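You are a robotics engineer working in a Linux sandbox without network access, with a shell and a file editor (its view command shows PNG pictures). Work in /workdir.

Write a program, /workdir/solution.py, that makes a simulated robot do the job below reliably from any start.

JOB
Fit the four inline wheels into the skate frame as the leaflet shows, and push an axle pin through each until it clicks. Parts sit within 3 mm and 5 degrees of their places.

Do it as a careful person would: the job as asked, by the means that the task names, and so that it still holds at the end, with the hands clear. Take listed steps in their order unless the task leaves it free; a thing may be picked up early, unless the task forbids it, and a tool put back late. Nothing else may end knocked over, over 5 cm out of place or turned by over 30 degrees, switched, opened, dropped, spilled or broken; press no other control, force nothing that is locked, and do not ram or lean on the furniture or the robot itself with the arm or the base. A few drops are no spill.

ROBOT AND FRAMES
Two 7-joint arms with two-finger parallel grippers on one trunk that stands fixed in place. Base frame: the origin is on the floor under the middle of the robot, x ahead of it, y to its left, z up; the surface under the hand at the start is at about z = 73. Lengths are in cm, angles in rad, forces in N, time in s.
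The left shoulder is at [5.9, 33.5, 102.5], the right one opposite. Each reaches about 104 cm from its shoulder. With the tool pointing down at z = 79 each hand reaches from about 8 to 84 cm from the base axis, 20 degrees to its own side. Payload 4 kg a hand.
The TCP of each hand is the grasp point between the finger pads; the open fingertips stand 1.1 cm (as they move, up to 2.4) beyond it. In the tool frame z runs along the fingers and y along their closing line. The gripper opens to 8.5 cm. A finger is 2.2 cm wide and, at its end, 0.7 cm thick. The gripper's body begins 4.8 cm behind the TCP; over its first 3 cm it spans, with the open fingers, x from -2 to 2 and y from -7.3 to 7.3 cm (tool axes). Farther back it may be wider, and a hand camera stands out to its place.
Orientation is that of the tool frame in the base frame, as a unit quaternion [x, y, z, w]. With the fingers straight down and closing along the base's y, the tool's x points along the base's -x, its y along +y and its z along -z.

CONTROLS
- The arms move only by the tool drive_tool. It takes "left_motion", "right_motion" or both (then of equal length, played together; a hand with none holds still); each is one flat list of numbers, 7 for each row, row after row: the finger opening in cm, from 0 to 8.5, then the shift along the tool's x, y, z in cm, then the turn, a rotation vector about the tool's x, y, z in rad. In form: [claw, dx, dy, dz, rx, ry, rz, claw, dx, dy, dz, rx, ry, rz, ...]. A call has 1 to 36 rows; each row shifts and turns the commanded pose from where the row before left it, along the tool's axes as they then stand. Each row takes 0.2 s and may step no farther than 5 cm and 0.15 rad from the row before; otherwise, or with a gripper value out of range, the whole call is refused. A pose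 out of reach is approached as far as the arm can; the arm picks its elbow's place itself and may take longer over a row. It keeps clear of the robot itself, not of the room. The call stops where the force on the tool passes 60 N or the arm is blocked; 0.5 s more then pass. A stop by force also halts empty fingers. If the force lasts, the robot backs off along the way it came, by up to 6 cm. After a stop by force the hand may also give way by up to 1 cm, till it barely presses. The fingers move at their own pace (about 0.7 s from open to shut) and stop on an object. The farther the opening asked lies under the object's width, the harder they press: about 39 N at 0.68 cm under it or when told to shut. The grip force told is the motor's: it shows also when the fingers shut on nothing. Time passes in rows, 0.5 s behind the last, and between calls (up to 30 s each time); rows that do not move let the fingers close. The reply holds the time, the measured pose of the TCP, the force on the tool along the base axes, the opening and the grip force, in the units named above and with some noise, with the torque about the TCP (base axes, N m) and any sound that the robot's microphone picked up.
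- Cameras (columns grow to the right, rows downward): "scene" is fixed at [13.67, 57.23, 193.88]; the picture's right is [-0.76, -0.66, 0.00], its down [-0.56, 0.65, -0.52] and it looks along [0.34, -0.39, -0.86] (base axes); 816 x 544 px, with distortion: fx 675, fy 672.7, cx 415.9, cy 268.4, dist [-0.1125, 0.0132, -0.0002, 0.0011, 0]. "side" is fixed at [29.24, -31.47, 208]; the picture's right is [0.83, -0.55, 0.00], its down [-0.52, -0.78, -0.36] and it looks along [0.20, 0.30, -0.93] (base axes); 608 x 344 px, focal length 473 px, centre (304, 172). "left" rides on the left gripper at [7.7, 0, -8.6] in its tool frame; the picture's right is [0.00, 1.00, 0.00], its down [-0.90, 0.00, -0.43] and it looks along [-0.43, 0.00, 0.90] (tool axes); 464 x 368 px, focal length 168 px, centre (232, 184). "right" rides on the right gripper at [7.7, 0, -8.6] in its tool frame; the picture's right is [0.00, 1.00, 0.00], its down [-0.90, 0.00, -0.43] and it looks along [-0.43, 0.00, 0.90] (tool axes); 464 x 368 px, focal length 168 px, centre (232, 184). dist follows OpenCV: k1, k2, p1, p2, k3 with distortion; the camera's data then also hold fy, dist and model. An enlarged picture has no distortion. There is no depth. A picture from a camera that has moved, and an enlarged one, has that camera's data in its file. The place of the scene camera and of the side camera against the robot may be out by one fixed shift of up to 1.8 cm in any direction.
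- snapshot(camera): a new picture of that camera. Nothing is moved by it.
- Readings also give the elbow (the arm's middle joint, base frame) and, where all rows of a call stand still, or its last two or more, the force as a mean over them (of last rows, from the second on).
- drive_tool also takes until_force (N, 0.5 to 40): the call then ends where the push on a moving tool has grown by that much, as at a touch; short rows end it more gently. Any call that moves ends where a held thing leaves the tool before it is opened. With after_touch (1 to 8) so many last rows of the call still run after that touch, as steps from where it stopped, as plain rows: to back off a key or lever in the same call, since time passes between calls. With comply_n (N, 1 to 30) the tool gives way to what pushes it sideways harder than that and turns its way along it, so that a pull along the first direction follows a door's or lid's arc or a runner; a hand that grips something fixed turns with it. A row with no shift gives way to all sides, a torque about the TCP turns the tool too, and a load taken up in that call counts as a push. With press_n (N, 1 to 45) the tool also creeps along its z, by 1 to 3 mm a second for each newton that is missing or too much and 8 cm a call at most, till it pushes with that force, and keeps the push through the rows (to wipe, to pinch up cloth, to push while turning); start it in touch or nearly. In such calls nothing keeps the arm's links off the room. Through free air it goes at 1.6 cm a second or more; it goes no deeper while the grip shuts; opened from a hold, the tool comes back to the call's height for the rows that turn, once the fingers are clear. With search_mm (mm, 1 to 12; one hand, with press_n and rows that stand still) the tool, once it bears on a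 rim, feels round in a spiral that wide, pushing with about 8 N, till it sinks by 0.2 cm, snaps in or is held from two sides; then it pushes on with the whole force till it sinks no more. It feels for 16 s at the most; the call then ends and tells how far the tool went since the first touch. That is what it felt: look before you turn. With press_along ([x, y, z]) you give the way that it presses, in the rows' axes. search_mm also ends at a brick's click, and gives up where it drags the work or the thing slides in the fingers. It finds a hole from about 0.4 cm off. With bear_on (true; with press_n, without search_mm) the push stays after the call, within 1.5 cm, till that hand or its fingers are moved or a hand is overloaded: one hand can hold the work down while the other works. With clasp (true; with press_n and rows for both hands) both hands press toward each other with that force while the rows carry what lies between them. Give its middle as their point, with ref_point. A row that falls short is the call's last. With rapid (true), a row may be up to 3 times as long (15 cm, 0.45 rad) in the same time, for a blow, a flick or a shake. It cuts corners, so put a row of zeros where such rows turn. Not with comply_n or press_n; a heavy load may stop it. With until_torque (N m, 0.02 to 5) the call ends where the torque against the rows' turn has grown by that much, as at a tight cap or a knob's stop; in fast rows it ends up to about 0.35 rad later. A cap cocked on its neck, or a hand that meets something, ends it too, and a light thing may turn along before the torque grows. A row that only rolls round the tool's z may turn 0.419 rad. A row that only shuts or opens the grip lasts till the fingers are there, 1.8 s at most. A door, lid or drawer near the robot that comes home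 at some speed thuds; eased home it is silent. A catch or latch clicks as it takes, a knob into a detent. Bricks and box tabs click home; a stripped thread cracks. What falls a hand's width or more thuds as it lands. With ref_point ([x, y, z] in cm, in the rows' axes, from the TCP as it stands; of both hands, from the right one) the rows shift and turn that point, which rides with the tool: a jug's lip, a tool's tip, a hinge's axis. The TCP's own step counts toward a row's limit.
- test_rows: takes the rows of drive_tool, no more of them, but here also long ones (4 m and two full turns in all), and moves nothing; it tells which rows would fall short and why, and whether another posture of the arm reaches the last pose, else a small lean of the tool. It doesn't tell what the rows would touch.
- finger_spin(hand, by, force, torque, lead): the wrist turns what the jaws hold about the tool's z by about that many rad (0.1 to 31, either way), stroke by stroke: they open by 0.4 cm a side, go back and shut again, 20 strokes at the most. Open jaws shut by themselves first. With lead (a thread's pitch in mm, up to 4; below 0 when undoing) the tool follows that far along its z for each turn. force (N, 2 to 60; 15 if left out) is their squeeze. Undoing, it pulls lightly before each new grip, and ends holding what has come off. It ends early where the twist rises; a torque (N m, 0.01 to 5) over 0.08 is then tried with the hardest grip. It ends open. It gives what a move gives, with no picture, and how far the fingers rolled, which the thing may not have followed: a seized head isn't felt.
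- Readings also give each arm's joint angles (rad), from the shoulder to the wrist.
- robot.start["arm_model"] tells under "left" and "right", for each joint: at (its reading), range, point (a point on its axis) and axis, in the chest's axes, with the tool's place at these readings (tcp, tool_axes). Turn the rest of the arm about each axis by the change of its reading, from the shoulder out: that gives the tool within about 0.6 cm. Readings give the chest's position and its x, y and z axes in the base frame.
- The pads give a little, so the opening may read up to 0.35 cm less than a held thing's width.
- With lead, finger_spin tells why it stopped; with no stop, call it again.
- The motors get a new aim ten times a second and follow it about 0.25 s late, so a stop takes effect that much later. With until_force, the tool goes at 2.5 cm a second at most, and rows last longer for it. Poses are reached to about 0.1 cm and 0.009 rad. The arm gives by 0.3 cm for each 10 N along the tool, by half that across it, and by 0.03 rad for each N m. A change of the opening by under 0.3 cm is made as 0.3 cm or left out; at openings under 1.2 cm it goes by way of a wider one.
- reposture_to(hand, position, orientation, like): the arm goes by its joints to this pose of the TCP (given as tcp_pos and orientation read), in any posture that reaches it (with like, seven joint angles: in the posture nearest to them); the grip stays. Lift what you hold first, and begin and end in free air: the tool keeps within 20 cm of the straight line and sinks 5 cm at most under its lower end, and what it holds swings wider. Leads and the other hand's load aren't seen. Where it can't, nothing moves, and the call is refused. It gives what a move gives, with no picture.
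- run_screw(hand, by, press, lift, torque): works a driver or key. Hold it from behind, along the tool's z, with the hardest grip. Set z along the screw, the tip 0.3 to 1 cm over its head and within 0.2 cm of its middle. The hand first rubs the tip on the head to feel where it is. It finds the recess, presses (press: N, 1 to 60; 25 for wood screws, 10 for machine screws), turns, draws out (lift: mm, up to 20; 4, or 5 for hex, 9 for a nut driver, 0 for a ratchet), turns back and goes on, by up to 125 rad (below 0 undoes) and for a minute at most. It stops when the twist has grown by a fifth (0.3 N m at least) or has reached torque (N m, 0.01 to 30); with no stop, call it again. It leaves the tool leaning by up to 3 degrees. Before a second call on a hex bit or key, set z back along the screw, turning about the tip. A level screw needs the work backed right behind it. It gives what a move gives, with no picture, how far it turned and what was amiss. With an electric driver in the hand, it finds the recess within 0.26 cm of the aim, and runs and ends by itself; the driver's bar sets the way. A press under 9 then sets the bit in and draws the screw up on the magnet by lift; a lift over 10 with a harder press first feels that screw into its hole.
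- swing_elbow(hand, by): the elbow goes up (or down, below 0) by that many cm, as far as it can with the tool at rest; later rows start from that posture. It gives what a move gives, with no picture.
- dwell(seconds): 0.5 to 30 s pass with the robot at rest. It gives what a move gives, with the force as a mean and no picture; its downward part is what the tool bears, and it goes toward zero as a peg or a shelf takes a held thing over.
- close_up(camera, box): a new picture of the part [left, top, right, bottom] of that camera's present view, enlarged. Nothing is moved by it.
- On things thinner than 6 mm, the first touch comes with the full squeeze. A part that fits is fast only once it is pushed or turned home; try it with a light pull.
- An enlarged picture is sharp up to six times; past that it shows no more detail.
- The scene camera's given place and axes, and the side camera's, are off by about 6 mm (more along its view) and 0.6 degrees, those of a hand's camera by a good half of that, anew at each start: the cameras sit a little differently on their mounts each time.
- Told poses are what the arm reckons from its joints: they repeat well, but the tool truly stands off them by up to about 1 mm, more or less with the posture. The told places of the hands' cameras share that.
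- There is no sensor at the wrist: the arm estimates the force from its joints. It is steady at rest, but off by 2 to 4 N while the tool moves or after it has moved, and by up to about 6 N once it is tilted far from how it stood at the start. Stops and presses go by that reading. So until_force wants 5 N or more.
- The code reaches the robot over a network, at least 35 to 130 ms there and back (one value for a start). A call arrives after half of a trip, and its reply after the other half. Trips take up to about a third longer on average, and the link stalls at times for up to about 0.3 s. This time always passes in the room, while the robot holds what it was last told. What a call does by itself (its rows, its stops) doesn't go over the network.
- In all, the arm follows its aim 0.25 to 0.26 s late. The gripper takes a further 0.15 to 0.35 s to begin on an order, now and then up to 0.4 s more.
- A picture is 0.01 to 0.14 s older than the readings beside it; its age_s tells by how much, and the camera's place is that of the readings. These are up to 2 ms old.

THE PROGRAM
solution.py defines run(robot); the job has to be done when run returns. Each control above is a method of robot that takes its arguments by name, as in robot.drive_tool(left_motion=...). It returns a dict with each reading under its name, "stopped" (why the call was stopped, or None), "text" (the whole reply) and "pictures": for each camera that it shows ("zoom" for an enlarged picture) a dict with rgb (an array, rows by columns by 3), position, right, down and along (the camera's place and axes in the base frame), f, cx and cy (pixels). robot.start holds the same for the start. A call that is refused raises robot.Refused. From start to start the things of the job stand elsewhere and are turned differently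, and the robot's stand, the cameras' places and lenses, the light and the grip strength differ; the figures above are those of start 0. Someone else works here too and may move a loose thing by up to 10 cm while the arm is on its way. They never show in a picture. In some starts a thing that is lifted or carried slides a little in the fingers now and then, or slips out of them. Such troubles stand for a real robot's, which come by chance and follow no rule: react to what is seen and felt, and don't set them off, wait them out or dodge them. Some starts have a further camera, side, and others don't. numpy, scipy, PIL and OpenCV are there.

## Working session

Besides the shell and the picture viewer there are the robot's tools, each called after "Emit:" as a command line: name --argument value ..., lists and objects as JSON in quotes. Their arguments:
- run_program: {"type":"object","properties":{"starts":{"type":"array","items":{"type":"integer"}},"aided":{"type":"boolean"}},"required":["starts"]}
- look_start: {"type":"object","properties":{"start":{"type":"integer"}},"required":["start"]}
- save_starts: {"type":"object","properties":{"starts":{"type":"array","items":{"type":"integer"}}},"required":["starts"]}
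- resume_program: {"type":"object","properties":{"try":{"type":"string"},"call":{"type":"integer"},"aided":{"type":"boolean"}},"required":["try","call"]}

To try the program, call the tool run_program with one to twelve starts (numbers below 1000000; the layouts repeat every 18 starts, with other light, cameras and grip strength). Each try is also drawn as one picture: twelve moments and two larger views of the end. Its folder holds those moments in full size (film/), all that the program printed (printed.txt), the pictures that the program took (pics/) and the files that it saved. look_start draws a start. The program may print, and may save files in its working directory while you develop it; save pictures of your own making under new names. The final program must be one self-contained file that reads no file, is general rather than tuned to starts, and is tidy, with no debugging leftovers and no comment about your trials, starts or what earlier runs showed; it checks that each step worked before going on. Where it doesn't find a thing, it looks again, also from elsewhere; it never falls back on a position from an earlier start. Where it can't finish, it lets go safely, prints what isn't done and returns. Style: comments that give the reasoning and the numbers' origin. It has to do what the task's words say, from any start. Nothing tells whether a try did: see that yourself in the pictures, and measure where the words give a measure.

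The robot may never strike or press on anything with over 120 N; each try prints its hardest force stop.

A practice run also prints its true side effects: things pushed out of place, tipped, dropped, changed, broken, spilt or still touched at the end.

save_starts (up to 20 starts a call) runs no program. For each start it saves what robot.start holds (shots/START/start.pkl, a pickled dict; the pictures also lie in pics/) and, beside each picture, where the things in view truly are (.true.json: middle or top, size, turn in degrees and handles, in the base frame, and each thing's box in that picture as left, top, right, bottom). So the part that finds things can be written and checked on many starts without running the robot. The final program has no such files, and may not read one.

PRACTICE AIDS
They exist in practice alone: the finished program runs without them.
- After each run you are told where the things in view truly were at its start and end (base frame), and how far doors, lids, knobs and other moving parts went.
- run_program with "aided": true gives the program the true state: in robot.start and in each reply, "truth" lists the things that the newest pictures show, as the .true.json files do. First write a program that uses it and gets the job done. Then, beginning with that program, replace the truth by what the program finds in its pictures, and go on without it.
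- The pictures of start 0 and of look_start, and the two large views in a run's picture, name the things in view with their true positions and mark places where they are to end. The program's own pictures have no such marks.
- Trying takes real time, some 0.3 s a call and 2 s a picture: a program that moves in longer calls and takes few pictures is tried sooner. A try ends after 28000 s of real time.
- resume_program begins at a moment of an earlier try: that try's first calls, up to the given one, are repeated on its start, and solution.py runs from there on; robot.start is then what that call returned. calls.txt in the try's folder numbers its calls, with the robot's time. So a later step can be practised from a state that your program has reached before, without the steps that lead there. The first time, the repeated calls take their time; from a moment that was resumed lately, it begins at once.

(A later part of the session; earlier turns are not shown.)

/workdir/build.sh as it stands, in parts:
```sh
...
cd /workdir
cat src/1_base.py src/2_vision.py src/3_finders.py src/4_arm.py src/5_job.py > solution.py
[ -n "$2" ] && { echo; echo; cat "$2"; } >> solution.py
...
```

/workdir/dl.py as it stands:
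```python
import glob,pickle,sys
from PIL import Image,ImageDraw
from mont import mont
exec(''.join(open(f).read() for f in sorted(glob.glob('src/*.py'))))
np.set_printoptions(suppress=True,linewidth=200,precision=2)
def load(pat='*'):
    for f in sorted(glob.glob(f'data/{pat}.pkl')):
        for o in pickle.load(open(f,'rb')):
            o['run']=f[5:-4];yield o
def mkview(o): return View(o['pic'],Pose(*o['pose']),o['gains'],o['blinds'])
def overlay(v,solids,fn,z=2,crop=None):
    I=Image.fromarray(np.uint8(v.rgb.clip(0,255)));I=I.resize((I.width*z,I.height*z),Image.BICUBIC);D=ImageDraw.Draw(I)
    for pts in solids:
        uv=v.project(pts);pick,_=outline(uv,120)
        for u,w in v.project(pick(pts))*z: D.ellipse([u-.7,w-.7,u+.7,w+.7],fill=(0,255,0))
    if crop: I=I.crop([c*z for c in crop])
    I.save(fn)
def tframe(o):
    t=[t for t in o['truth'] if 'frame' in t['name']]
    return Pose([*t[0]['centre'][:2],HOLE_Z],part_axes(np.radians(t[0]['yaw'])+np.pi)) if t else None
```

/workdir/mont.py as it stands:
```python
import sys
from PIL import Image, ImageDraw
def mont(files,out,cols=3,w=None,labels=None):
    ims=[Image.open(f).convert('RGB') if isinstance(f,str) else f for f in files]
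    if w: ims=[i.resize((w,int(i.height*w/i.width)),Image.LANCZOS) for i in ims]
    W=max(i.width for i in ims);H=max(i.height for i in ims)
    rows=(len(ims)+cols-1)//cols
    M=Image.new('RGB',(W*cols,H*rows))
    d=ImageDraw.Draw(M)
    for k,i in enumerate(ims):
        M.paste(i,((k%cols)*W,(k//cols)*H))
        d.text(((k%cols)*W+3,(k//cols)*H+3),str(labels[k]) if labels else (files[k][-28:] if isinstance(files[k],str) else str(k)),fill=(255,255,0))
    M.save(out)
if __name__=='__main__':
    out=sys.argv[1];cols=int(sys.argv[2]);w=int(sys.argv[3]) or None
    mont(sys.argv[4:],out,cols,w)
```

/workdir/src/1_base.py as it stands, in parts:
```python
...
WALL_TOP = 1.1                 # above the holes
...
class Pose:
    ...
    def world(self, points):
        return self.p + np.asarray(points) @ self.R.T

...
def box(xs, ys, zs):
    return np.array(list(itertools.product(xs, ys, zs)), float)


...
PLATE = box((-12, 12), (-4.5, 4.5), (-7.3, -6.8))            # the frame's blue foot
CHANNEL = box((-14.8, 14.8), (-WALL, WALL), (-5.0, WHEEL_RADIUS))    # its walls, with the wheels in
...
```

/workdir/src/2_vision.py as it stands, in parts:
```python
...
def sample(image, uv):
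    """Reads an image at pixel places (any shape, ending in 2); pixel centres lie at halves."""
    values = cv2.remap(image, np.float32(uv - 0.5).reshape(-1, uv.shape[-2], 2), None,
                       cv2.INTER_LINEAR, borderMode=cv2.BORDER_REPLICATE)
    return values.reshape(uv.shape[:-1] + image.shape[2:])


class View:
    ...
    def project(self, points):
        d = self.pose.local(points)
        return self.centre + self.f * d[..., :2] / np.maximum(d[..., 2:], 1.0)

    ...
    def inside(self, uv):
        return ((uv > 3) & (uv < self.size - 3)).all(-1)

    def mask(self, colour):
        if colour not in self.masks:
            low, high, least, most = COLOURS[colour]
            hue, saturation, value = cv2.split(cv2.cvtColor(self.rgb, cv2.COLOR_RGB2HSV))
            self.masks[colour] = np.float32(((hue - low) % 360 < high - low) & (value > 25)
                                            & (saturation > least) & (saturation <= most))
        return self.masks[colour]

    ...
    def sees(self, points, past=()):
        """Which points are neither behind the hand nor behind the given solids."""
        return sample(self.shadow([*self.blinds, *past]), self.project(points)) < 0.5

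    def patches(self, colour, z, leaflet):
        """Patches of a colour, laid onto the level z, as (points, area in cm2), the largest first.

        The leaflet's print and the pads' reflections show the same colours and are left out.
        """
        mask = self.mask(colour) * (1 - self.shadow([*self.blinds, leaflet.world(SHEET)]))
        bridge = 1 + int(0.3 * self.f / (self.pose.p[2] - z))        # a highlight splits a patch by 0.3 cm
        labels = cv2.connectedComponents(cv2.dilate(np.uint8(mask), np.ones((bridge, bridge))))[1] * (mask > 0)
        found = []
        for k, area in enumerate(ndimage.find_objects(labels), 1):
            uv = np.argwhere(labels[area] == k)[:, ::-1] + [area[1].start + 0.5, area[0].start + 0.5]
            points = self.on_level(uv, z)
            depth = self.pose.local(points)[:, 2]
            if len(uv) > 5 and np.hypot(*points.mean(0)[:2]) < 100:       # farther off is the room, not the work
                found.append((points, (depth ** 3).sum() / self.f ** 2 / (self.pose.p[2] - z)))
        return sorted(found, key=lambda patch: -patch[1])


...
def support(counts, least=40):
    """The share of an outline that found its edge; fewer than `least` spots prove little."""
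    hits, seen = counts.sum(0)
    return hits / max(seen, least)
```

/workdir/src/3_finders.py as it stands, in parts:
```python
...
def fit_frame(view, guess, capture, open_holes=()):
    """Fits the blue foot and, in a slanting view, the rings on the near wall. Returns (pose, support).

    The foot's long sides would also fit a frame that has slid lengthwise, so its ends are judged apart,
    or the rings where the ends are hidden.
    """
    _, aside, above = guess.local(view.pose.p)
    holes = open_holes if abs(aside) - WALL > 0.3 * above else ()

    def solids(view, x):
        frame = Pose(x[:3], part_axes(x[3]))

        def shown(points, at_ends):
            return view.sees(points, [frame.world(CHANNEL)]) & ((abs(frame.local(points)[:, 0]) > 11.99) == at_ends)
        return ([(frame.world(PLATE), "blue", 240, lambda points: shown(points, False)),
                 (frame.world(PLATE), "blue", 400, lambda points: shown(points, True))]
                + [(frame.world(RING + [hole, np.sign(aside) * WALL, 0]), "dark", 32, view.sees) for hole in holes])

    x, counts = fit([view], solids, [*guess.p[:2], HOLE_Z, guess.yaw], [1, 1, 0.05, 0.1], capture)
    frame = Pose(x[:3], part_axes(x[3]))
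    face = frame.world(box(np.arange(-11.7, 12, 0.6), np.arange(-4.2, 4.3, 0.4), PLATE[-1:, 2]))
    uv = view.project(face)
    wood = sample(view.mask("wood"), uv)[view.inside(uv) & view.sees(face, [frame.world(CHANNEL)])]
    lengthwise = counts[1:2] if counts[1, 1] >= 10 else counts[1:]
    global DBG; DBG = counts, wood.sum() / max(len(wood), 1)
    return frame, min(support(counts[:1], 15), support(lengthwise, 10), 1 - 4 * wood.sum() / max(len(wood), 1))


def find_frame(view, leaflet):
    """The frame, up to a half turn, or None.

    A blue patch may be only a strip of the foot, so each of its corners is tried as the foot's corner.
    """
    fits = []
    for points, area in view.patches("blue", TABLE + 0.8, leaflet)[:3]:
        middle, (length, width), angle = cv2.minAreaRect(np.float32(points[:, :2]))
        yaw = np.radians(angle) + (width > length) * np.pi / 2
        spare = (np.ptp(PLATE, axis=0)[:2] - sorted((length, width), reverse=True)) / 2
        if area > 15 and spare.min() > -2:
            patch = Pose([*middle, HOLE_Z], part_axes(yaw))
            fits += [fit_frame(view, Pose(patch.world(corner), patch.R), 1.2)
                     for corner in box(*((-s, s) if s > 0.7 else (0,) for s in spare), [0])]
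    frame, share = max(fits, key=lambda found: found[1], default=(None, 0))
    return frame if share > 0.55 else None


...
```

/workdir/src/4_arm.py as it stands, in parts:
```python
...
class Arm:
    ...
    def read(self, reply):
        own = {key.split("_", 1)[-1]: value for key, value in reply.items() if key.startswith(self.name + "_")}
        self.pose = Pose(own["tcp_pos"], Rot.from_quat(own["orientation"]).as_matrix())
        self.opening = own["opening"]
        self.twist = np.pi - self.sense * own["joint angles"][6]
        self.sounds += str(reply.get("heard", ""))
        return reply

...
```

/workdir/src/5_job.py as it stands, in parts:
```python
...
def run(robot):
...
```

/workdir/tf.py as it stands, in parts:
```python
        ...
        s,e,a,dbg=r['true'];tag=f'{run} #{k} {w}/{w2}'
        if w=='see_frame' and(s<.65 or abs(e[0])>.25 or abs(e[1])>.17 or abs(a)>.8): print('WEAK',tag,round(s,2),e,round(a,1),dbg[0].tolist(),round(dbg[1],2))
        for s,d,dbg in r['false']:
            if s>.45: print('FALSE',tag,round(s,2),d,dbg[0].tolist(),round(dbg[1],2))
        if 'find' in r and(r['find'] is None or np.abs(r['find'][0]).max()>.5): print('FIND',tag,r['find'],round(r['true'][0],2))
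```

```bash
cd /workdir && python3 - <<'E'
p='src/3_finders.py'
s=open(p).read()
old=s[s.index("    face = frame.world(box(np.arange(-11.7"):s.index("def find_frame")]
new='''    face = frame.world(box(np.arange(-11.7, 12, 0.6), np.arange(-4.2, 4.3, 0.4), PLATE[-1:, 2]))
    uv = view.project(face)
    blue = sample(view.mask("blue"), uv)[view.inside(uv) & view.sees(face, [frame.world(CHANNEL)])]
    lengthwise = counts[1:2] if counts[1, 1] >= 10 else counts[1:]
    global DBG; DBG = counts, blue.sum() / max(len(blue), 1), len(blue)
    return frame, min(support(counts[:1], 15), support(lengthwise, 6), blue.sum() / max(len(blue), 10))


'''
s=s.replace(old,new).replace("return frame if share > 0.55 else None","return frame if share > 0.68 else None")
open(p,'w').write(s)
E
sed -i 's/s<.65 or/s<.8 or/; s/if s>.45/if s>.6/; s/round(dbg\[1\],2))/round(dbg[1],2),dbg[2])/' tf.py; python3 tf.py
```

```text
196
FALSE 017_start1 #32 see_frame/over_frame 0.68 [0, 7] [[23, 23], [27, 35]] 0.68 105
WEAK 017_start1 #34 see_frame/seat_wheel 0.75 [0.04 0.02] -0.2 [[49, 49], [33, 34]] 0.75 90
FALSE 017_start1 #34 see_frame/seat_wheel 0.69 [0, 7] [[32, 32], [27, 36]] 0.69 103
FALSE 017_start1 #41 see_frame/is_seated 0.64 [0, 7] [[78, 81], [27, 42]] 0.68 280
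FALSE 017_start1 #55 see_frame/over_frame 0.71 [0, 7] [[72, 72], [10, 13]] 0.71 231
FALSE 017_start1 #55 see_frame/over_frame 0.71 [0, -7] [[72, 72], [10, 12]] 0.71 224
FALSE 017_start1 #57 see_frame/seat_wheel 0.7 [0, 7] [[68, 68], [9, 12], [0, 0], [0, 12], [0, 32], [2, 32]] 0.7 210
FALSE 017_start1 #57 see_frame/seat_wheel 0.7 [0, -7] [[67, 67], [9, 12], [0, 0], [0, 9], [0, 32], [0, 32]] 0.7 210
FALSE 017_start1 #65 overviews/<genexpr> 0.65 [0, 7] [[67, 67], [9, 11], [0, 0], [0, 6], [0, 32], [9, 32]] 0.65 207
FALSE 017_start1 #65 overviews/<genexpr> 0.66 [0, -7] [[66, 66], [9, 11], [0, 0], [0, 4], [1, 32], [6, 32]] 0.66 208
FALSE 017_start1 #81 see_frame/over_frame 0.67 [0, 7] [[36, 36], [16, 21]] 0.67 172
FALSE 017_start1 #81 see_frame/over_frame 0.66 [0, -7] [[35, 35], [16, 21]] 0.66 172
FALSE 017_start1 #83 see_frame/seat_wheel 0.63 [0, 7] [[34, 34], [15, 22], [0, 32], [1, 32], [0, 0], [0, 0]] 0.63 170
FALSE 017_start1 #83 see_frame/seat_wheel 0.64 [0, -7] [[33, 33], [17, 23], [0, 32], [0, 32], [0, 0], [0, 0]] 0.64 165
FALSE 017_start1 #89 see_frame/is_seated 0.66 [0, 7] [[82, 83], [26, 38], [3, 32], [3, 32], [0, 0], [0, 32]] 0.66 272
FALSE 017_start1 #102 see_frame/over_frame 0.71 [0, 7] [[63, 63], [20, 28]] 0.72 245
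FALSE 017_start1 #102 see_frame/over_frame 0.69 [0, -7] [[63, 63], [21, 29]] 0.69 253
FALSE 017_start1 #104 see_frame/seat_wheel 0.67 [0, 7] [[62, 62], [16, 23], [2, 8], [3, 32], [4, 32], [0, 0]] 0.67 262
FALSE 017_start1 #104 see_frame/seat_wheel 0.6 [0, -7] [[62, 62], [16, 22], [0, 7], [2, 32], [3, 32], [0, 0]] 0.6 258
FALSE 017_start1 #110 see_frame/is_seated 0.67 [0, 7] [[86, 86], [27, 36], [0, 1], [0, 32], [1, 32], [0, 0]] 0.67 278
FALSE 017_start9 #23 see_frame/over_frame 0.74 [0, -7] [[83, 83], [29, 37], [0, 32], [0, 0], [2, 32], [0, 32]] 0.74 267
FALSE 017_start9 #32 see_frame/make_room 0.72 [0, -7] [[84, 84], [29, 38], [22, 32], [0, 0], [0, 32], [2, 32]] 0.72 270
FALSE 017_start9 #45 see_frame/over_frame 0.67 [0, 7] [[74, 74], [9, 13]] 0.67 231
FALSE 017_start9 #45 see_frame/over_frame 0.8 [0, -7] [[74, 74], [11, 12]] 0.8 231
FALSE 017_start9 #47 see_frame/seat_wheel 0.71 [0, -7] [[69, 69], [10, 12]] 0.71 217
FALSE 017_start9 #55 see_frame/is_seated 0.7 [0, -7] [[67, 67], [10, 12]] 0.7 210
FALSE 017_start9 #69 see_frame/over_frame 0.62 [0, 7] [[14, 14], [29, 39]] 0.62 104
FALSE 017_start9 #69 see_frame/over_frame 0.68 [0, -7] [[23, 23], [24, 29]] 0.68 118
FALSE 017_start9 #71 see_frame/seat_wheel 0.66 [0, 7] [[24, 25], [27, 41], [0, 0], [0, 0], [0, 0], [8, 32]] 0.72 110
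FALSE 017_start9 #71 see_frame/seat_wheel 0.68 [0, -7] [[26, 34], [28, 33]] 0.68 100
FALSE 017_start9 #71 see_frame/seat_wheel 0.68 [0, -5.5] [[27, 34], [28, 33]] 0.68 100
FALSE 017_start9 #91 see_frame/over_frame 0.6 [0, 7] [[64, 64], [18, 26]] 0.6 252
FALSE 017_start9 #91 see_frame/over_frame 0.79 [0, -7] [[65, 65], [25, 29]] 0.79 248
FALSE 017_start9 #93 see_frame/seat_wheel 0.7 [0, -7] [[61, 61], [17, 22]] 0.7 258
FALSE 017_start9 #100 see_frame/is_seated 0.71 [0, -7] [[85, 85], [30, 35], [0, 0], [10, 32], [2, 32], [0, 11]] 0.71 277
FIND 017_start9 #113 overviews/next_part None 0.0
FALSE 018_start1 #39 see_frame/over_frame 0.75 [0, 7] [[31, 31], [24, 32]] 0.75 102
FALSE 018_start1 #39 see_frame/over_frame 0.73 [0, -7] [[31, 31], [29, 36]] 0.73 104
FALSE 018_start1 #41 see_frame/seat_wheel 0.76 [0, 7] [[38, 38], [27, 35]] 0.76 102
FALSE 018_start1 #41 see_frame/seat_wheel 0.64 [0, -7] [[40, 41], [23, 36]] 0.69 104
FALSE 018_start1 #41 see_frame/seat_wheel 0.64 [0, -5.5] [[40, 41], [23, 36]] 0.69 104
FALSE 018_start1 #48 see_frame/is_seated 0.66 [0, 7] [[82, 83], [27, 41]] 0.72 269
FALSE 018_start1 #48 see_frame/is_seated 0.68 [0, -7] [[80, 83], [29, 41]] 0.68 271
FALSE 018_start1 #63 see_frame/over_frame 0.71 [0, 7] [[72, 72], [10, 12]] 0.71 224
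FALSE 018_start1 #63 see_frame/over_frame 0.71 [0, -7] [[72, 72], [10, 12]] 0.71 224
FALSE 018_start1 #65 see_frame/seat_wheel 0.7 [0, 7] [[67, 67], [9, 12], [0, 0], [0, 10], [0, 32], [3, 32]] 0.7 210
FALSE 018_start1 #65 see_frame/seat_wheel 0.69 [0, -7] [[67, 67], [9, 12], [0, 0], [0, 7], [1, 32], [0, 32]] 0.69 210
FALSE 018_start1 #72 see_frame/is_seated 0.7 [0, 7] [[66, 66], [9, 12], [0, 0], [0, 4], [0, 32], [3, 32]] 0.7 210
FALSE 018_start1 #73 overviews/<genexpr> 0.7 [0, 7] [[66, 66], [9, 12], [0, 0], [0, 4], [1, 32], [3, 32]] 0.7 210
FALSE 018_start1 #91 see_frame/over_frame 0.67 [0, 7] [[35, 36], [16, 21]] 0.67 177
FALSE 018_start1 #91 see_frame/over_frame 0.67 [0, -7] [[35, 35], [16, 21]] 0.67 171
FALSE 018_start1 #93 see_frame/seat_wheel 0.67 [0, 7] [[34, 34], [16, 23]] 0.67 170
FALSE 018_start1 #100 see_frame/is_seated 0.63 [0, 7] [[83, 83], [29, 39], [0, 32], [2, 32], [0, 0], [0, 32]] 0.63 272
FALSE 018_start1 #115 see_frame/over_frame 0.7 [0, 7] [[63, 63], [22, 29]] 0.7 251
FALSE 018_start1 #115 see_frame/over_frame 0.68 [0, -7] [[63, 63], [21, 29]] 0.68 254
FALSE 018_start1 #117 see_frame/seat_wheel 0.61 [1.5, 0] [[156, 156], [11, 18]] 1.0 200
FALSE 018_start1 #117 see_frame/seat_wheel 0.67 [0, 7] [[61, 61], [16, 22], [1, 8], [2, 32], [2, 32], [0, 0]] 0.67 260
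FALSE 018_start1 #124 see_frame/is_seated 0.62 [0, 7] [[86, 86], [26, 36], [1, 5], [3, 32], [1, 32], [0, 0]] 0.62 278
FALSE 018_start1 #124 see_frame/is_seated 0.62 [0, -7] [[85, 85], [27, 37], [0, 4], [5, 32], [5, 32], [0, 0]] 0.62 278
FALSE 018_start1 #151 see_frame/over_frame 0.8 [0, 7] [[76, 80], [34, 41]] 0.8 269
FALSE 018_start1 #151 see_frame/over_frame 0.8 [0, 5.5] [[76, 80], [34, 41]] 0.8 269
FALSE 018_start2 #33 see_frame/over_frame 0.71 [0, 7] [[77, 77], [10, 13]] 0.71 238
FALSE 018_start2 #33 see_frame/over_frame 0.74 [0, -7] [[77, 77], [11, 12]] 0.74 236
FALSE 018_start2 #35 see_frame/seat_wheel 0.67 [0, 7] [[71, 71], [9, 13]] 0.67 224
FALSE 018_start2 #35 see_frame/seat_wheel 0.71 [0, -7] [[72, 72], [10, 13]] 0.71 224
FALSE 018_start2 #56 see_frame/over_frame 0.64 [0, 7] [[17, 17], [31, 39]] 0.64 109
FALSE 018_start2 #56 see_frame/over_frame 0.68 [0, -7] [[26, 26], [23, 27]] 0.68 117
FALSE 018_start2 #58 see_frame/seat_wheel 0.71 [0, 7] [[26, 26], [32, 40]] 0.71 116
FALSE 018_start2 #58 see_frame/seat_wheel 0.68 [0, -7] [[26, 27], [25, 32]] 0.68 102
FALSE 018_start2 #58 see_frame/seat_wheel 0.71 [0, 5.5] [[26, 26], [32, 40]] 0.71 116
FALSE 018_start2 #80 see_frame/over_frame 0.66 [0, 7] [[63, 63], [19, 25]] 0.66 248
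FALSE 018_start2 #80 see_frame/over_frame 0.73 [0, -7] [[67, 67], [27, 31]] 0.73 261
FALSE 018_start2 #82 see_frame/seat_wheel 0.71 [0, -7] [[65, 65], [18, 22]] 0.71 268
FALSE 018_start2 #90 see_frame/is_seated 0.71 [0, -7] [[85, 85], [28, 33]] 0.71 275
FALSE 018_start2 #105 see_frame/over_frame 0.75 [0, -7] [[38, 38], [18, 21]] 0.75 187
FALSE 018_start2 #107 see_frame/seat_wheel 0.69 [0, -7] [[35, 35], [17, 22]] 0.69 178
FALSE 018_start2 #141 see_frame/over_frame 0.87 [4, 0] [[111, 111], [20, 23]] 1.0 156
FALSE 018_start2 #141 see_frame/over_frame 0.9 [0, 5.5] [[64, 68], [20, 20]] 0.9 224
FALSE 018_start4 #33 see_frame/over_frame 0.69 [0, 7] [[22, 22], [28, 32]] 0.69 105
FALSE 018_start4 #33 see_frame/over_frame 0.67 [0, -7] [[18, 18], [31, 36]] 0.67 109
FALSE 018_start4 #33 see_frame/over_frame 0.69 [0, 5.5] [[22, 22], [28, 32]] 0.69 105
FALSE 018_start4 #35 see_frame/seat_wheel 0.7 [0, 7] [[33, 33], [26, 34]] 0.7 105
FALSE 018_start4 #35 see_frame/seat_wheel 0.67 [0, -7] [[28, 28], [26, 39], [0, 32], [0, 0], [0, 0], [0, 0]] 0.69 115
FALSE 018_start4 #35 see_frame/seat_wheel 0.7 [0, 5.5] [[33, 33], [26, 34]] 0.7 105
FALSE 018_start4 #35 see_frame/seat_wheel 0.69 [0, -5.5] [[28, 28], [27, 39]] 0.7 115
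FALSE 018_start4 #41 see_frame/is_seated 0.72 [0, 7] [[77, 80], [33, 44]] 0.72 270
FALSE 018_start4 #41 see_frame/is_seated 0.72 [0, 5.5] [[77, 80], [33, 44]] 0.72 270
FALSE 018_start4 #57 see_frame/over_frame 0.71 [0, 7] [[72, 72], [10, 12]] 0.71 224
FALSE 018_start4 #57 see_frame/over_frame 0.71 [0, -7] [[73, 73], [10, 12]] 0.71 224
FALSE 018_start4 #59 see_frame/seat_wheel 0.71 [0, 7] [[68, 68], [10, 12]] 0.71 210
FALSE 018_start4 #59 see_frame/seat_wheel 0.7 [0, -7] [[68, 68], [9, 12]] 0.7 210
FALSE 018_start4 #66 see_frame/is_seated 0.7 [0, 7] [[67, 67], [9, 12], [0, 0], [0, 8], [0, 32], [0, 32]] 0.7 210
FALSE 018_start4 #66 see_frame/is_seated 0.66 [0, -7] [[67, 67], [9, 12], [0, 0], [0, 9], [0, 32], [2, 32]] 0.66 210
FALSE 018_start4 #67 overviews/<genexpr> 0.68 [0, 7] [[67, 67], [9, 11], [0, 0], [0, 6], [0, 32], [0, 32]] 0.68 210
FALSE 018_start4 #67 overviews/<genexpr> 0.62 [0, -7] [[67, 67], [9, 11], [0, 0], [0, 7], [3, 32], [2, 32]] 0.62 207
FALSE 018_start4 #84 see_frame/over_frame 0.69 [0, 7] [[36, 36], [16, 21]] 0.69 172
FALSE 018_start4 #84 see_frame/over_frame 0.66 [0, -7] [[35, 35], [17, 21]] 0.66 170
FALSE 018_start4 #86 see_frame/seat_wheel 0.65 [0, 7] [[33, 33], [16, 22]] 0.65 172
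FALSE 018_start4 #86 see_frame/seat_wheel 0.67 [0, -7] [[32, 32], [16, 23], [0, 32], [0, 32], [0, 0], [0, 0]] 0.67 163
FALSE 018_start4 #94 see_frame/is_seated 0.69 [0, 7] [[83, 83], [30, 39], [0, 32], [0, 32], [0, 0], [0, 32]] 0.69 268
FALSE 018_start4 #94 see_frame/is_seated 0.61 [0, -7] [[83, 83], [27, 39], [2, 32], [0, 32], [0, 0], [0, 32]] 0.61 271
FALSE 018_start4 #108 see_frame/over_frame 0.71 [0, 7] [[62, 62], [23, 29]] 0.71 250
FALSE 018_start4 #108 see_frame/over_frame 0.69 [0, -7] [[62, 62], [21, 28]] 0.69 247
FALSE 018_start4 #110 see_frame/seat_wheel 0.68 [0, 7] [[61, 61], [17, 23]] 0.68 256
FALSE 018_start4 #110 see_frame/seat_wheel 0.62 [0, -7] [[61, 61], [16, 23], [0, 9], [1, 32], [0, 32], [0, 0]] 0.62 254
FALSE 018_start4 #116 see_frame/is_seated 0.66 [0, 7] [[85, 85], [28, 36], [0, 4], [0, 32], [1, 32], [0, 0]] 0.66 276
FALSE 018_start4 #116 see_frame/is_seated 0.63 [0, -7] [[86, 86], [25, 36], [0, 5], [3, 32], [0, 32], [0, 0]] 0.63 277
FALSE 018_start4 #141 see_frame/over_frame 0.8 [0, 7] [[75, 80], [42, 43]] 0.8 277
FALSE 018_start4 #141 see_frame/over_frame 0.8 [0, 5.5] [[75, 80], [42, 43]] 0.8 277
FALSE 020_start0 #24 see_frame/over_frame 0.62 [0, -7] [[84, 84], [29, 39], [0, 32], [0, 0], [0, 32], [0, 32]] 0.62 279
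FALSE 020_start0 #33 see_frame/make_room 0.64 [0, -7] [[84, 84], [28, 39], [0, 32], [0, 0], [0, 32], [0, 32]] 0.64 273
FALSE 020_start0 #46 see_frame/over_frame 0.71 [0, 7] [[73, 73], [10, 12]] 0.71 231
FALSE 020_start0 #46 see_frame/over_frame 0.71 [0, -7] [[73, 73], [10, 12]] 0.71 231
FALSE 020_start0 #48 see_frame/seat_wheel 0.68 [0, 7] [[67, 67], [9, 12], [0, 32], [0, 32], [0, 9], [0, 0]] 0.68 210
FALSE 020_start0 #48 see_frame/seat_wheel 0.71 [0, -7] [[68, 68], [9, 12], [0, 32], [0, 32], [0, 11], [0, 0]] 0.71 210
FALSE 020_start0 #55 see_frame/is_seated 0.61 [0, 7] [[66, 66], [8, 12], [0, 32], [0, 32], [0, 2], [0, 0]] 0.61 210
FALSE 020_start0 #55 see_frame/is_seated 0.7 [0, -7] [[66, 66], [9, 12], [2, 32], [0, 32], [0, 1], [0, 0]] 0.7 204
FALSE 020_start0 #56 overviews/<genexpr> 0.68 [0, -7] [[65, 65], [9, 11], [1, 32], [0, 32], [0, 0], [0, 0]] 0.68 202
FALSE 020_start0 #73 see_frame/over_frame 0.71 [0, 7] [[51, 51], [6, 8]] 0.71 156
FALSE 020_start0 #73 see_frame/over_frame 0.71 [0, -7] [[52, 52], [5, 7]] 0.72 151
FALSE 020_start0 #74 overviews/<genexpr> 0.62 [0, 7] [[51, 51], [5, 8]] 0.73 152
FALSE 020_start0 #74 overviews/<genexpr> 0.62 [0, -7] [[52, 52], [5, 8]] 0.69 157
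FALSE 020_start0 #80 see_frame/over_frame 0.72 [0, 7] [[51, 51], [7, 8]] 0.72 157
FALSE 020_start0 #81 overviews/<genexpr> 0.62 [0, 7] [[51, 51], [5, 8]] 0.75 150
FALSE 020_start0 #97 overviews/next_part 0.91 [0, 7] [[77, 84], [27, 28]] 0.91 208
FALSE 020_start0 #97 overviews/next_part 0.68 [0, -7] [[75, 85], [24, 31]] 0.68 230
FALSE 020_start0 #97 overviews/next_part 0.91 [0, 5.5] [[77, 84], [27, 28]] 0.91 208
FALSE 020_start0 #97 overviews/next_part 0.68 [0, -5.5] [[72, 85], [25, 32]] 0.68 231
FIND 020_start0 #97 overviews/next_part (array([0.11, 6.29]), np.float64(0.035426333713876074)) 0.82
FALSE 020_start1 #37 see_frame/over_frame 0.67 [0, 7] [[32, 32], [22, 33]] 0.74 103
FALSE 020_start1 #37 see_frame/over_frame 0.63 [0, -7] [[25, 30], [22, 35]] 0.69 109
FALSE 020_start1 #37 see_frame/over_frame 0.64 [0, -5.5] [[27, 30], [21, 33]] 0.69 108
WEAK 020_start1 #39 see_frame/seat_wheel 0.78 [0.06 0.06] -0.2 [[42, 43], [29, 35]] 0.78 95
FALSE 020_start1 #39 see_frame/seat_wheel 0.71 [0, 7] [[37, 39], [25, 34]] 0.71 92
FALSE 020_start1 #39 see_frame/seat_wheel 0.61 [0, -7] [[28, 38], [23, 36]] 0.61 117
FALSE 020_start1 #59 see_frame/over_frame 0.7 [0, 7] [[72, 72], [10, 12]] 0.7 227
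FALSE 020_start1 #59 see_frame/over_frame 0.71 [0, -7] [[72, 72], [10, 12]] 0.71 224
FALSE 020_start1 #61 see_frame/seat_wheel 0.7 [0, 7] [[68, 68], [9, 12]] 0.7 210
FALSE 020_start1 #61 see_frame/seat_wheel 0.7 [0, -7] [[67, 67], [9, 12], [0, 0], [0, 9], [0, 32], [1, 32]] 0.7 210
FALSE 020_start1 #63 overviews/<genexpr> 0.8 [0, 7] [[72, 72], [9, 11]] 0.8 198
FALSE 020_start1 #63 overviews/<genexpr> 0.78 [0, -7] [[72, 72], [9, 11]] 0.78 202
FALSE 020_start1 #89 overviews/<genexpr> 0.67 [0, 7] [[66, 66], [9, 11], [0, 0], [1, 4], [3, 32], [0, 32]] 0.67 209
FALSE 020_start1 #89 overviews/<genexpr> 0.64 [0, -7] [[66, 66], [9, 11], [0, 0], [0, 5], [0, 32], [1, 32]] 0.64 205
FALSE 020_start1 #106 see_frame/over_frame 0.66 [0, 7] [[32, 35], [17, 22]] 0.66 178
FALSE 020_start1 #106 see_frame/over_frame 0.67 [0, -7] [[37, 37], [15, 22]] 0.67 178
FALSE 020_start1 #108 see_frame/seat_wheel 0.66 [0, 7] [[30, 33], [16, 23]] 0.66 171
FALSE 020_start1 #128 see_frame/over_frame 0.7 [0, 7] [[63, 63], [20, 28]] 0.7 251
FALSE 020_start1 #128 see_frame/over_frame 0.7 [0, -7] [[63, 63], [21, 29]] 0.7 251
FALSE 020_start1 #130 see_frame/seat_wheel 0.65 [0, 7] [[61, 61], [15, 23]] 0.67 259
FALSE 020_start1 #130 see_frame/seat_wheel 0.61 [0, -7] [[61, 61], [17, 23], [0, 7], [0, 32], [0, 32], [0, 0]] 0.61 258
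FALSE 020_start1 #136 see_frame/is_seated 0.67 [0, 7] [[86, 86], [25, 37], [0, 3], [0, 32], [0, 32], [0, 0]] 0.67 278
WEAK 020_start1 #152 see_frame/over_frame 0.7 [0.01 0.02] -0.2 [[66, 94], [44, 44], [0, 0], [32, 32], [32, 32], [32, 32]] 0.99 357
WEAK 020_start1 #163 see_frame/over_frame 0.64 [ 0.02 -0.01] -0.1 [[68, 82], [33, 38]] 0.64 240
FALSE 020_start1 #164 overviews/<genexpr> 0.62 [0, 5.5] [[49, 79], [34, 37]] 0.64 234
FIND 020_start1 #164 overviews/<genexpr> None 0.65
WEAK 020_start1 #204 see_frame/over_frame 0.68 [-0.01 -0.02] -0.0 [[77, 86], [21, 31]] 0.81 239
FALSE 020_start1 #204 see_frame/over_frame 0.71 [0, 5.5] [[58, 82], [25, 35]] 0.76 240
FALSE 020_start1 #205 overviews/<genexpr> 0.74 [0, 5.5] [[62, 82], [25, 34]] 0.78 240
FIND 020_start1 #205 overviews/<genexpr> (array([-0.17,  5.92]), np.float64(-0.5617223000977822)) 0.65
FALSE 020_start1 #246 see_frame/over_frame 0.69 [0, 5.5] [[58, 84], [30, 32]] 0.86 247
FALSE 020_start1 #369 see_frame/over_frame 0.73 [0, 5.5] [[58, 79], [30, 39]] 0.8 240
WEAK 020_start1 #378 see_frame/click_pin 0.76 [-0.01  0.02] -0.2 [[82, 82], [29, 38]] 0.81 240
FALSE 020_start1 #378 see_frame/click_pin 0.72 [0, 5.5] [[57, 79], [28, 39]] 0.74 249
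FALSE 020_start3 #36 see_frame/over_frame 0.7 [0, 7] [[73, 73], [10, 13]] 0.7 231
FALSE 020_start3 #36 see_frame/over_frame 0.71 [0, -7] [[73, 73], [10, 12]] 0.71 231
FALSE 020_start3 #38 see_frame/seat_wheel 0.66 [0, 7] [[68, 68], [9, 12], [0, 32], [3, 32], [0, 13], [0, 0]] 0.66 217
FALSE 020_start3 #38 see_frame/seat_wheel 0.7 [0, -7] [[68, 68], [9, 12]] 0.7 217
FALSE 020_start3 #40 overviews/<genexpr> 0.77 [0, 7] [[73, 73], [10, 11]] 0.77 203
FALSE 020_start3 #40 overviews/<genexpr> 0.75 [0, -7] [[73, 73], [10, 11]] 0.75 213
FALSE 020_start3 #46 see_frame/over_frame 0.69 [0, 7] [[74, 74], [9, 13]] 0.7 231
FALSE 020_start3 #46 see_frame/over_frame 0.71 [0, -7] [[73, 73], [10, 12]] 0.71 231
FALSE 020_start3 #54 see_frame/is_seated 0.64 [0, 7] [[67, 67], [9, 12], [0, 32], [2, 32], [0, 9], [0, 0]] 0.64 210
FALSE 020_start3 #54 see_frame/is_seated 0.7 [0, -7] [[68, 68], [9, 12], [14, 32], [0, 32], [0, 12], [0, 0]] 0.7 210
FALSE 020_start3 #55 overviews/<genexpr> 0.61 [0, 7] [[67, 67], [9, 11], [0, 32], [5, 32], [0, 9], [0, 0]] 0.61 204
FALSE 020_start3 #55 overviews/<genexpr> 0.66 [0, -7] [[67, 67], [10, 12], [23, 32], [1, 32], [0, 10], [0, 0]] 0.66 209
FALSE 020_start3 #71 see_frame/over_frame 0.65 [0, 7] [[28, 32], [25, 32]] 0.65 95
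FALSE 020_start3 #71 see_frame/over_frame 0.7 [0, -7] [[32, 32], [21, 30]] 0.7 89
FALSE 020_start3 #73 see_frame/seat_wheel 0.72 [0, -7] [[36, 37], [14, 19]] 0.72 81
FALSE 020_start3 #78 overviews/next_part 0.63 [0, 7] [[12, 19], [17, 18]] 0.84 62
FALSE 020_start3 #78 overviews/next_part 0.74 [0, -7] [[20, 23], [17, 18]] 0.74 64
FALSE 020_start3 #78 overviews/next_part 0.7 [0, 5.5] [[14, 20], [17, 18]] 0.83 60
FALSE 020_start3 #78 overviews/next_part 0.74 [0, -5.5] [[16, 20], [17, 18]] 0.74 66
FIND 020_start3 #78 overviews/next_part None 0.9
FALSE 020_start5 #23 see_frame/over_frame 0.7 [0, -7] [[84, 84], [28, 38], [16, 32], [0, 0], [1, 32], [0, 32]] 0.7 277
FALSE 020_start5 #32 see_frame/make_room 0.7 [0, -7] [[84, 84], [28, 37], [0, 32], [0, 0], [0, 32], [0, 32]] 0.7 270
FALSE 020_start5 #45 see_frame/over_frame 0.71 [0, 7] [[73, 73], [10, 13]] 0.71 231
FALSE 020_start5 #45 see_frame/over_frame 0.71 [0, -7] [[73, 73], [10, 12]] 0.71 231
FALSE 020_start5 #47 see_frame/seat_wheel 0.6 [0, 7] [[68, 68], [9, 12], [0, 32], [0, 32], [0, 13], [0, 0]] 0.6 217
FALSE 020_start5 #47 see_frame/seat_wheel 0.71 [0, -7] [[68, 68], [9, 12]] 0.71 217
FALSE 020_start5 #49 overviews/<genexpr> 0.72 [0, 7] [[73, 73], [9, 11]] 0.72 218
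FALSE 020_start5 #49 overviews/<genexpr> 0.81 [0, -7] [[73, 73], [11, 11]] 0.81 202
WEAK 020_start5 #86 see_frame/is_seated 0.68 [0.09 0.08] 0.4 [[164, 164], [37, 37]] 0.68 236
FALSE 020_start5 #86 see_frame/is_seated 0.7 [0, 7] [[77, 81], [32, 43], [0, 32], [0, 0], [0, 32], [0, 0]] 0.7 272
FALSE 020_start5 #100 see_frame/over_frame 0.7 [0, 7] [[62, 62], [8, 10]] 0.7 189
FALSE 020_start5 #100 see_frame/over_frame 0.64 [0, -7] [[62, 62], [7, 11]] 0.7 189
FALSE 020_start5 #102 see_frame/seat_wheel 0.62 [-1.5, 0] [[114, 114], [5, 8]] 1.0 139
FALSE 020_start5 #102 see_frame/seat_wheel 0.64 [0, -7] [[59, 59], [7, 10], [0, 0], [0, 0], [1, 32], [0, 32]] 0.64 182
FALSE 020_start5 #104 overviews/<genexpr> 0.76 [0, 7] [[62, 62], [8, 9]] 0.76 174
FALSE 020_start6 #26 see_frame/over_frame 0.68 [0, -7] [[84, 84], [28, 38], [3, 32], [0, 0], [0, 32], [0, 32]] 0.68 275
FALSE 020_start6 #35 see_frame/make_room 0.69 [0, -7] [[84, 84], [28, 38], [0, 32], [0, 0], [0, 32], [0, 32]] 0.69 279
FALSE 020_start6 #59 see_frame/over_frame 0.83 [0, -7] [[38, 38], [10, 12]] 0.83 55
FALSE 020_start6 #61 see_frame/seat_wheel 0.68 [0, -7] [[22, 22], [12, 16]] 0.68 38
FALSE 020_start6 #63 overviews/<genexpr> 0.67 [0, 7] [[34, 34], [4, 6]] 0.93 65
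FALSE 020_start6 #63 overviews/<genexpr> 0.82 [0, -7] [[24, 24], [9, 11]] 0.84 25
FALSE 020_start6 #63 overviews/<genexpr> 0.84 [0, -5.5] [[24, 24], [9, 10]] 0.84 24
FIND 020_start6 #63 overviews/<genexpr> None 0.97
FIND 020_start6 #70 overviews/<genexpr> None 0.5
WEAK 020_start6 #90 see_frame/over_frame 0.67 [0.11 0.07] 0.3 [[94, 94], [4, 4]] 0.96 115
FALSE 020_start6 #90 see_frame/over_frame 0.67 [0, 7] [[44, 44], [4, 6]] 0.69 133
FALSE 020_start7 #33 see_frame/over_frame 0.76 [0, 7] [[28, 28], [22, 26]] 0.76 72
FALSE 020_start7 #33 see_frame/over_frame 0.62 [0, -7] [[31, 31], [26, 36]] 0.62 131
FALSE 020_start7 #35 see_frame/seat_wheel 0.76 [0, 7] [[33, 35], [26, 31]] 0.76 89
FALSE 020_start7 #35 see_frame/seat_wheel 0.62 [0, -7] [[39, 39], [23, 37]] 0.72 119
FALSE 020_start7 #42 see_frame/is_seated 0.73 [0, 7] [[82, 83], [18, 23]] 0.73 263
FALSE 020_start7 #42 see_frame/is_seated 0.61 [0, -7] [[82, 83], [15, 22], [0, 32], [0, 0], [0, 20], [0, 0]] 0.61 263
FALSE 020_start7 #56 see_frame/over_frame 0.71 [0, 7] [[73, 73], [10, 12]] 0.71 231
FALSE 020_start7 #56 see_frame/over_frame 0.71 [0, -7] [[73, 73], [10, 12]] 0.71 231
FALSE 020_start7 #58 see_frame/seat_wheel 0.71 [0, 7] [[69, 69], [9, 12]] 0.71 217
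FALSE 020_start7 #58 see_frame/seat_wheel 0.6 [0, -7] [[68, 68], [9, 12], [0, 0], [0, 15], [2, 32], [0, 32]] 0.6 217
FALSE 020_start7 #79 see_frame/over_frame 0.69 [0, 7] [[35, 36], [17, 21]] 0.69 175
FALSE 020_start7 #79 see_frame/over_frame 0.62 [0, -7] [[36, 36], [16, 22]] 0.62 175
FALSE 020_start7 #81 see_frame/seat_wheel 0.68 [0, 7] [[33, 33], [17, 22]] 0.68 173
FALSE 020_start7 #102 see_frame/over_frame 0.7 [0, 7] [[64, 65], [23, 29]] 0.7 261
FALSE 020_start7 #102 see_frame/over_frame 0.68 [0, -7] [[63, 63], [21, 28]] 0.68 251
FALSE 020_start7 #104 see_frame/seat_wheel 0.68 [0, 7] [[63, 63], [16, 22]] 0.68 258
```

```bash
cd /workdir && python3 - <<'E'
exec(open('dl.py').read())
fs=[]
for run,k in(('020_start0',97),('020_start1',205),('020_start1',163),('018_start2',141),('020_start5',86),('020_start1',152)):
    o=[o for o in load(run) if o['k']==k][0];v=mkview(o);f=tframe(o)
    v.rgb[...,2]+=0;fs.append(f'v/{run}_{k}.png');overlay(v,[f.world(PLATE),f.world(CHANNEL)],fs[-1])
import subprocess;subprocess.run(['python3','mont.py','v/c.png','3','620',*fs])
E
```

```text
(no output)
```

View /workdir/v/c.png

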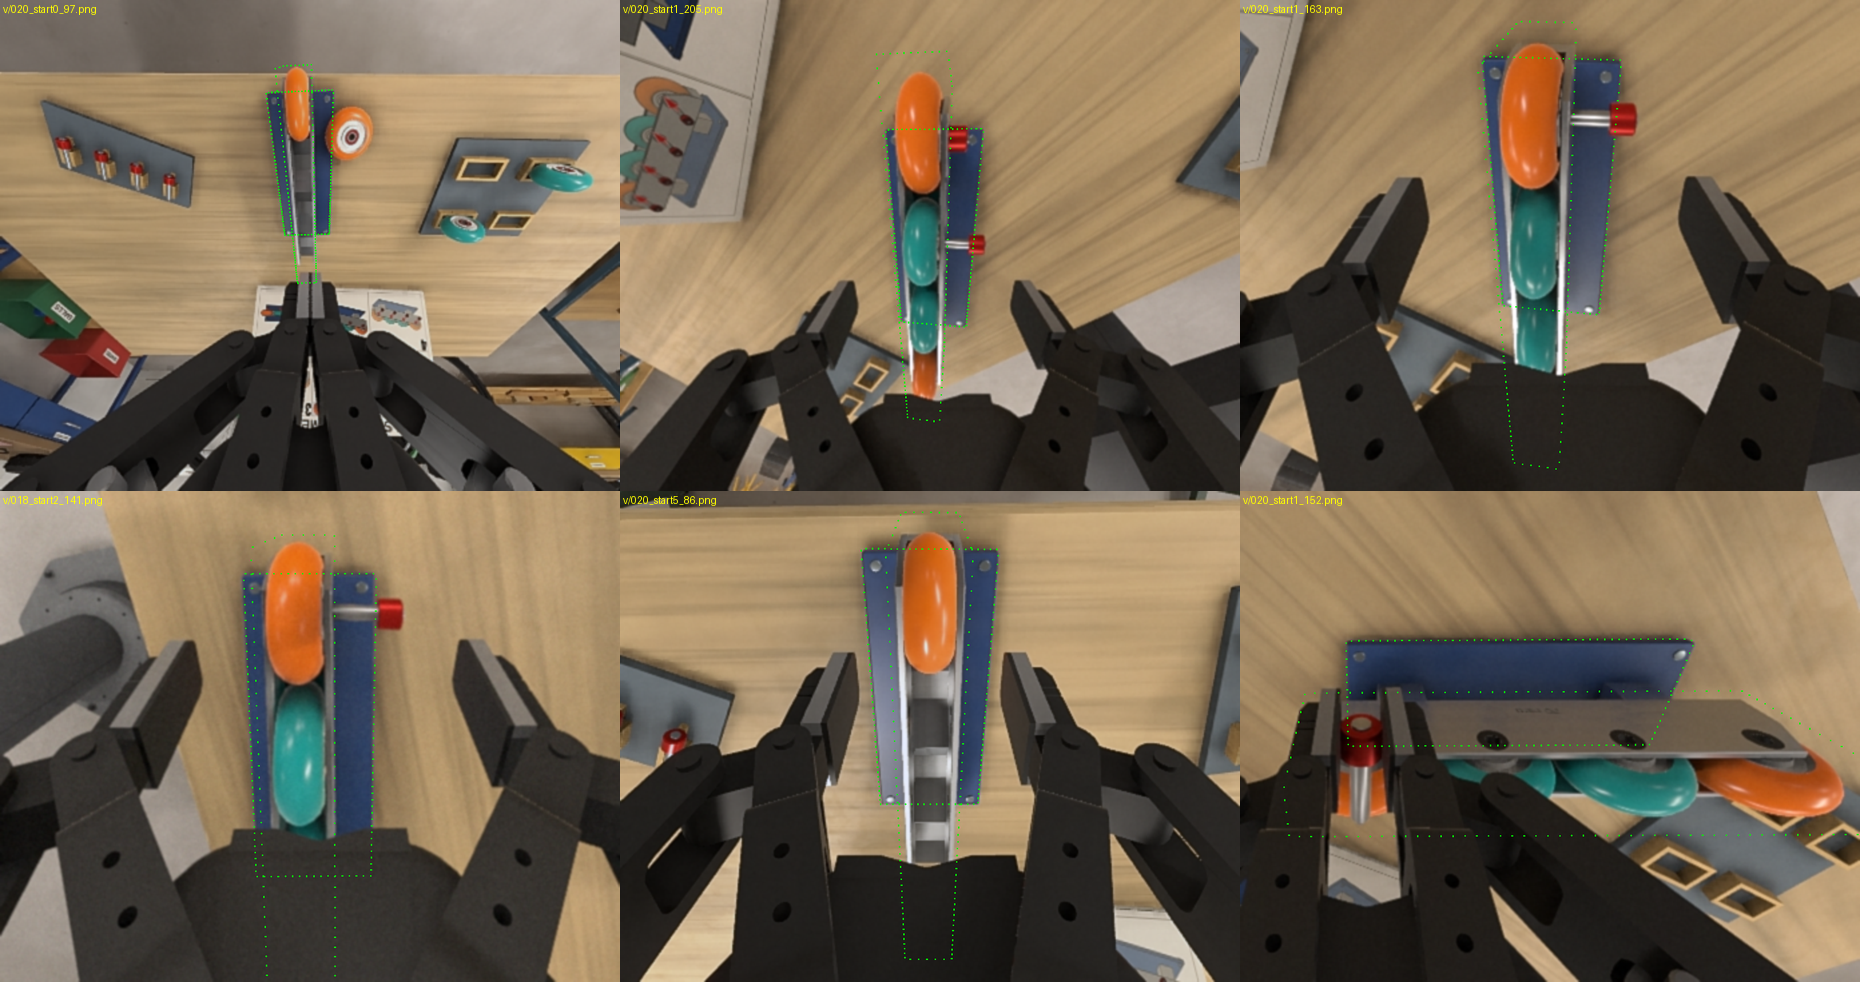

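```bash
cd /workdir && python3 - <<'E'
p='src/3_finders.py'
s=open(p).read()
old=s[s.index("    face = frame.world(box(np.arange(-11.7"):s.index("def find_frame")]
new='''    lengthwise = counts[1:2] if counts[1, 1] >= 10 else counts[1:]
    along = np.arange(-11.7, 12, 0.6)
    foot = view.share("wood", frame.world(box(along, np.arange(-4.2, 4.3, 0.4), PLATE[-1:, 2])), [frame.world(CHANNEL)])
    mouth = view.share("wood", frame.world(box(along, (-0.8, 0, 0.8), [WALL_TOP])))
    global DBG; DBG = counts, foot, mouth
    return frame, min(support(counts[:1], 15), support(lengthwise, 5)) * (foot < 0.1 and mouth < 0.6)


'''
s=s.replace(old,new).replace("share > 0.68 else None","share > 0.62 else None")
open(p,'w').write(s)
p='src/2_vision.py'
s=open(p).read()
s=s.replace('''    def patches(self''','''    def share(self, colour, points, past=()):
        """The share of those points that can be seen at which the picture has that colour."""
        uv = self.project(points)
        values = sample(self.mask(colour), uv)[self.inside(uv) & self.sees(points, past)]
        return values.sum() / max(len(values), 1)

    def patches(self''')
open(p,'w').write(s)
E
sed -i 's/s<.8 or/s<.7 or dbg[1]>.04 or dbg[2]>.3 or/; s/round(dbg\[1\],2),dbg\[2\])/round(dbg[1],2),round(dbg[2],2))/' tf.py; python3 tf.py | head -50
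```

```text
196
FIND 017_start9 #113 overviews/next_part None 0.0
FALSE 018_start1 #117 see_frame/seat_wheel 0.61 [1.5, 0] [[156, 156], [11, 18]] 0.0 0.0
FALSE 018_start2 #141 see_frame/over_frame 0.87 [4, 0] [[111, 111], [20, 23]] 0.0 0.0
WEAK 018_start4 #33 see_frame/over_frame 1.0 [0.13 0.  ] -0.5 [[64, 64], [35, 35]] 0.0 0.32
FIND 020_start1 #164 overviews/<genexpr> None 0.85
WEAK 020_start1 #204 see_frame/over_frame 0.68 [-0.01 -0.02] -0.0 [[77, 86], [21, 31]] 0.0 0.02
FIND 020_start3 #78 overviews/next_part None 1.0
FALSE 020_start5 #102 see_frame/seat_wheel 0.62 [-1.5, 0] [[114, 114], [5, 8]] 0.0 0.0
FIND 020_start6 #63 overviews/<genexpr> None 1.0
FIND 020_start6 #70 overviews/<genexpr> None 0.6
```

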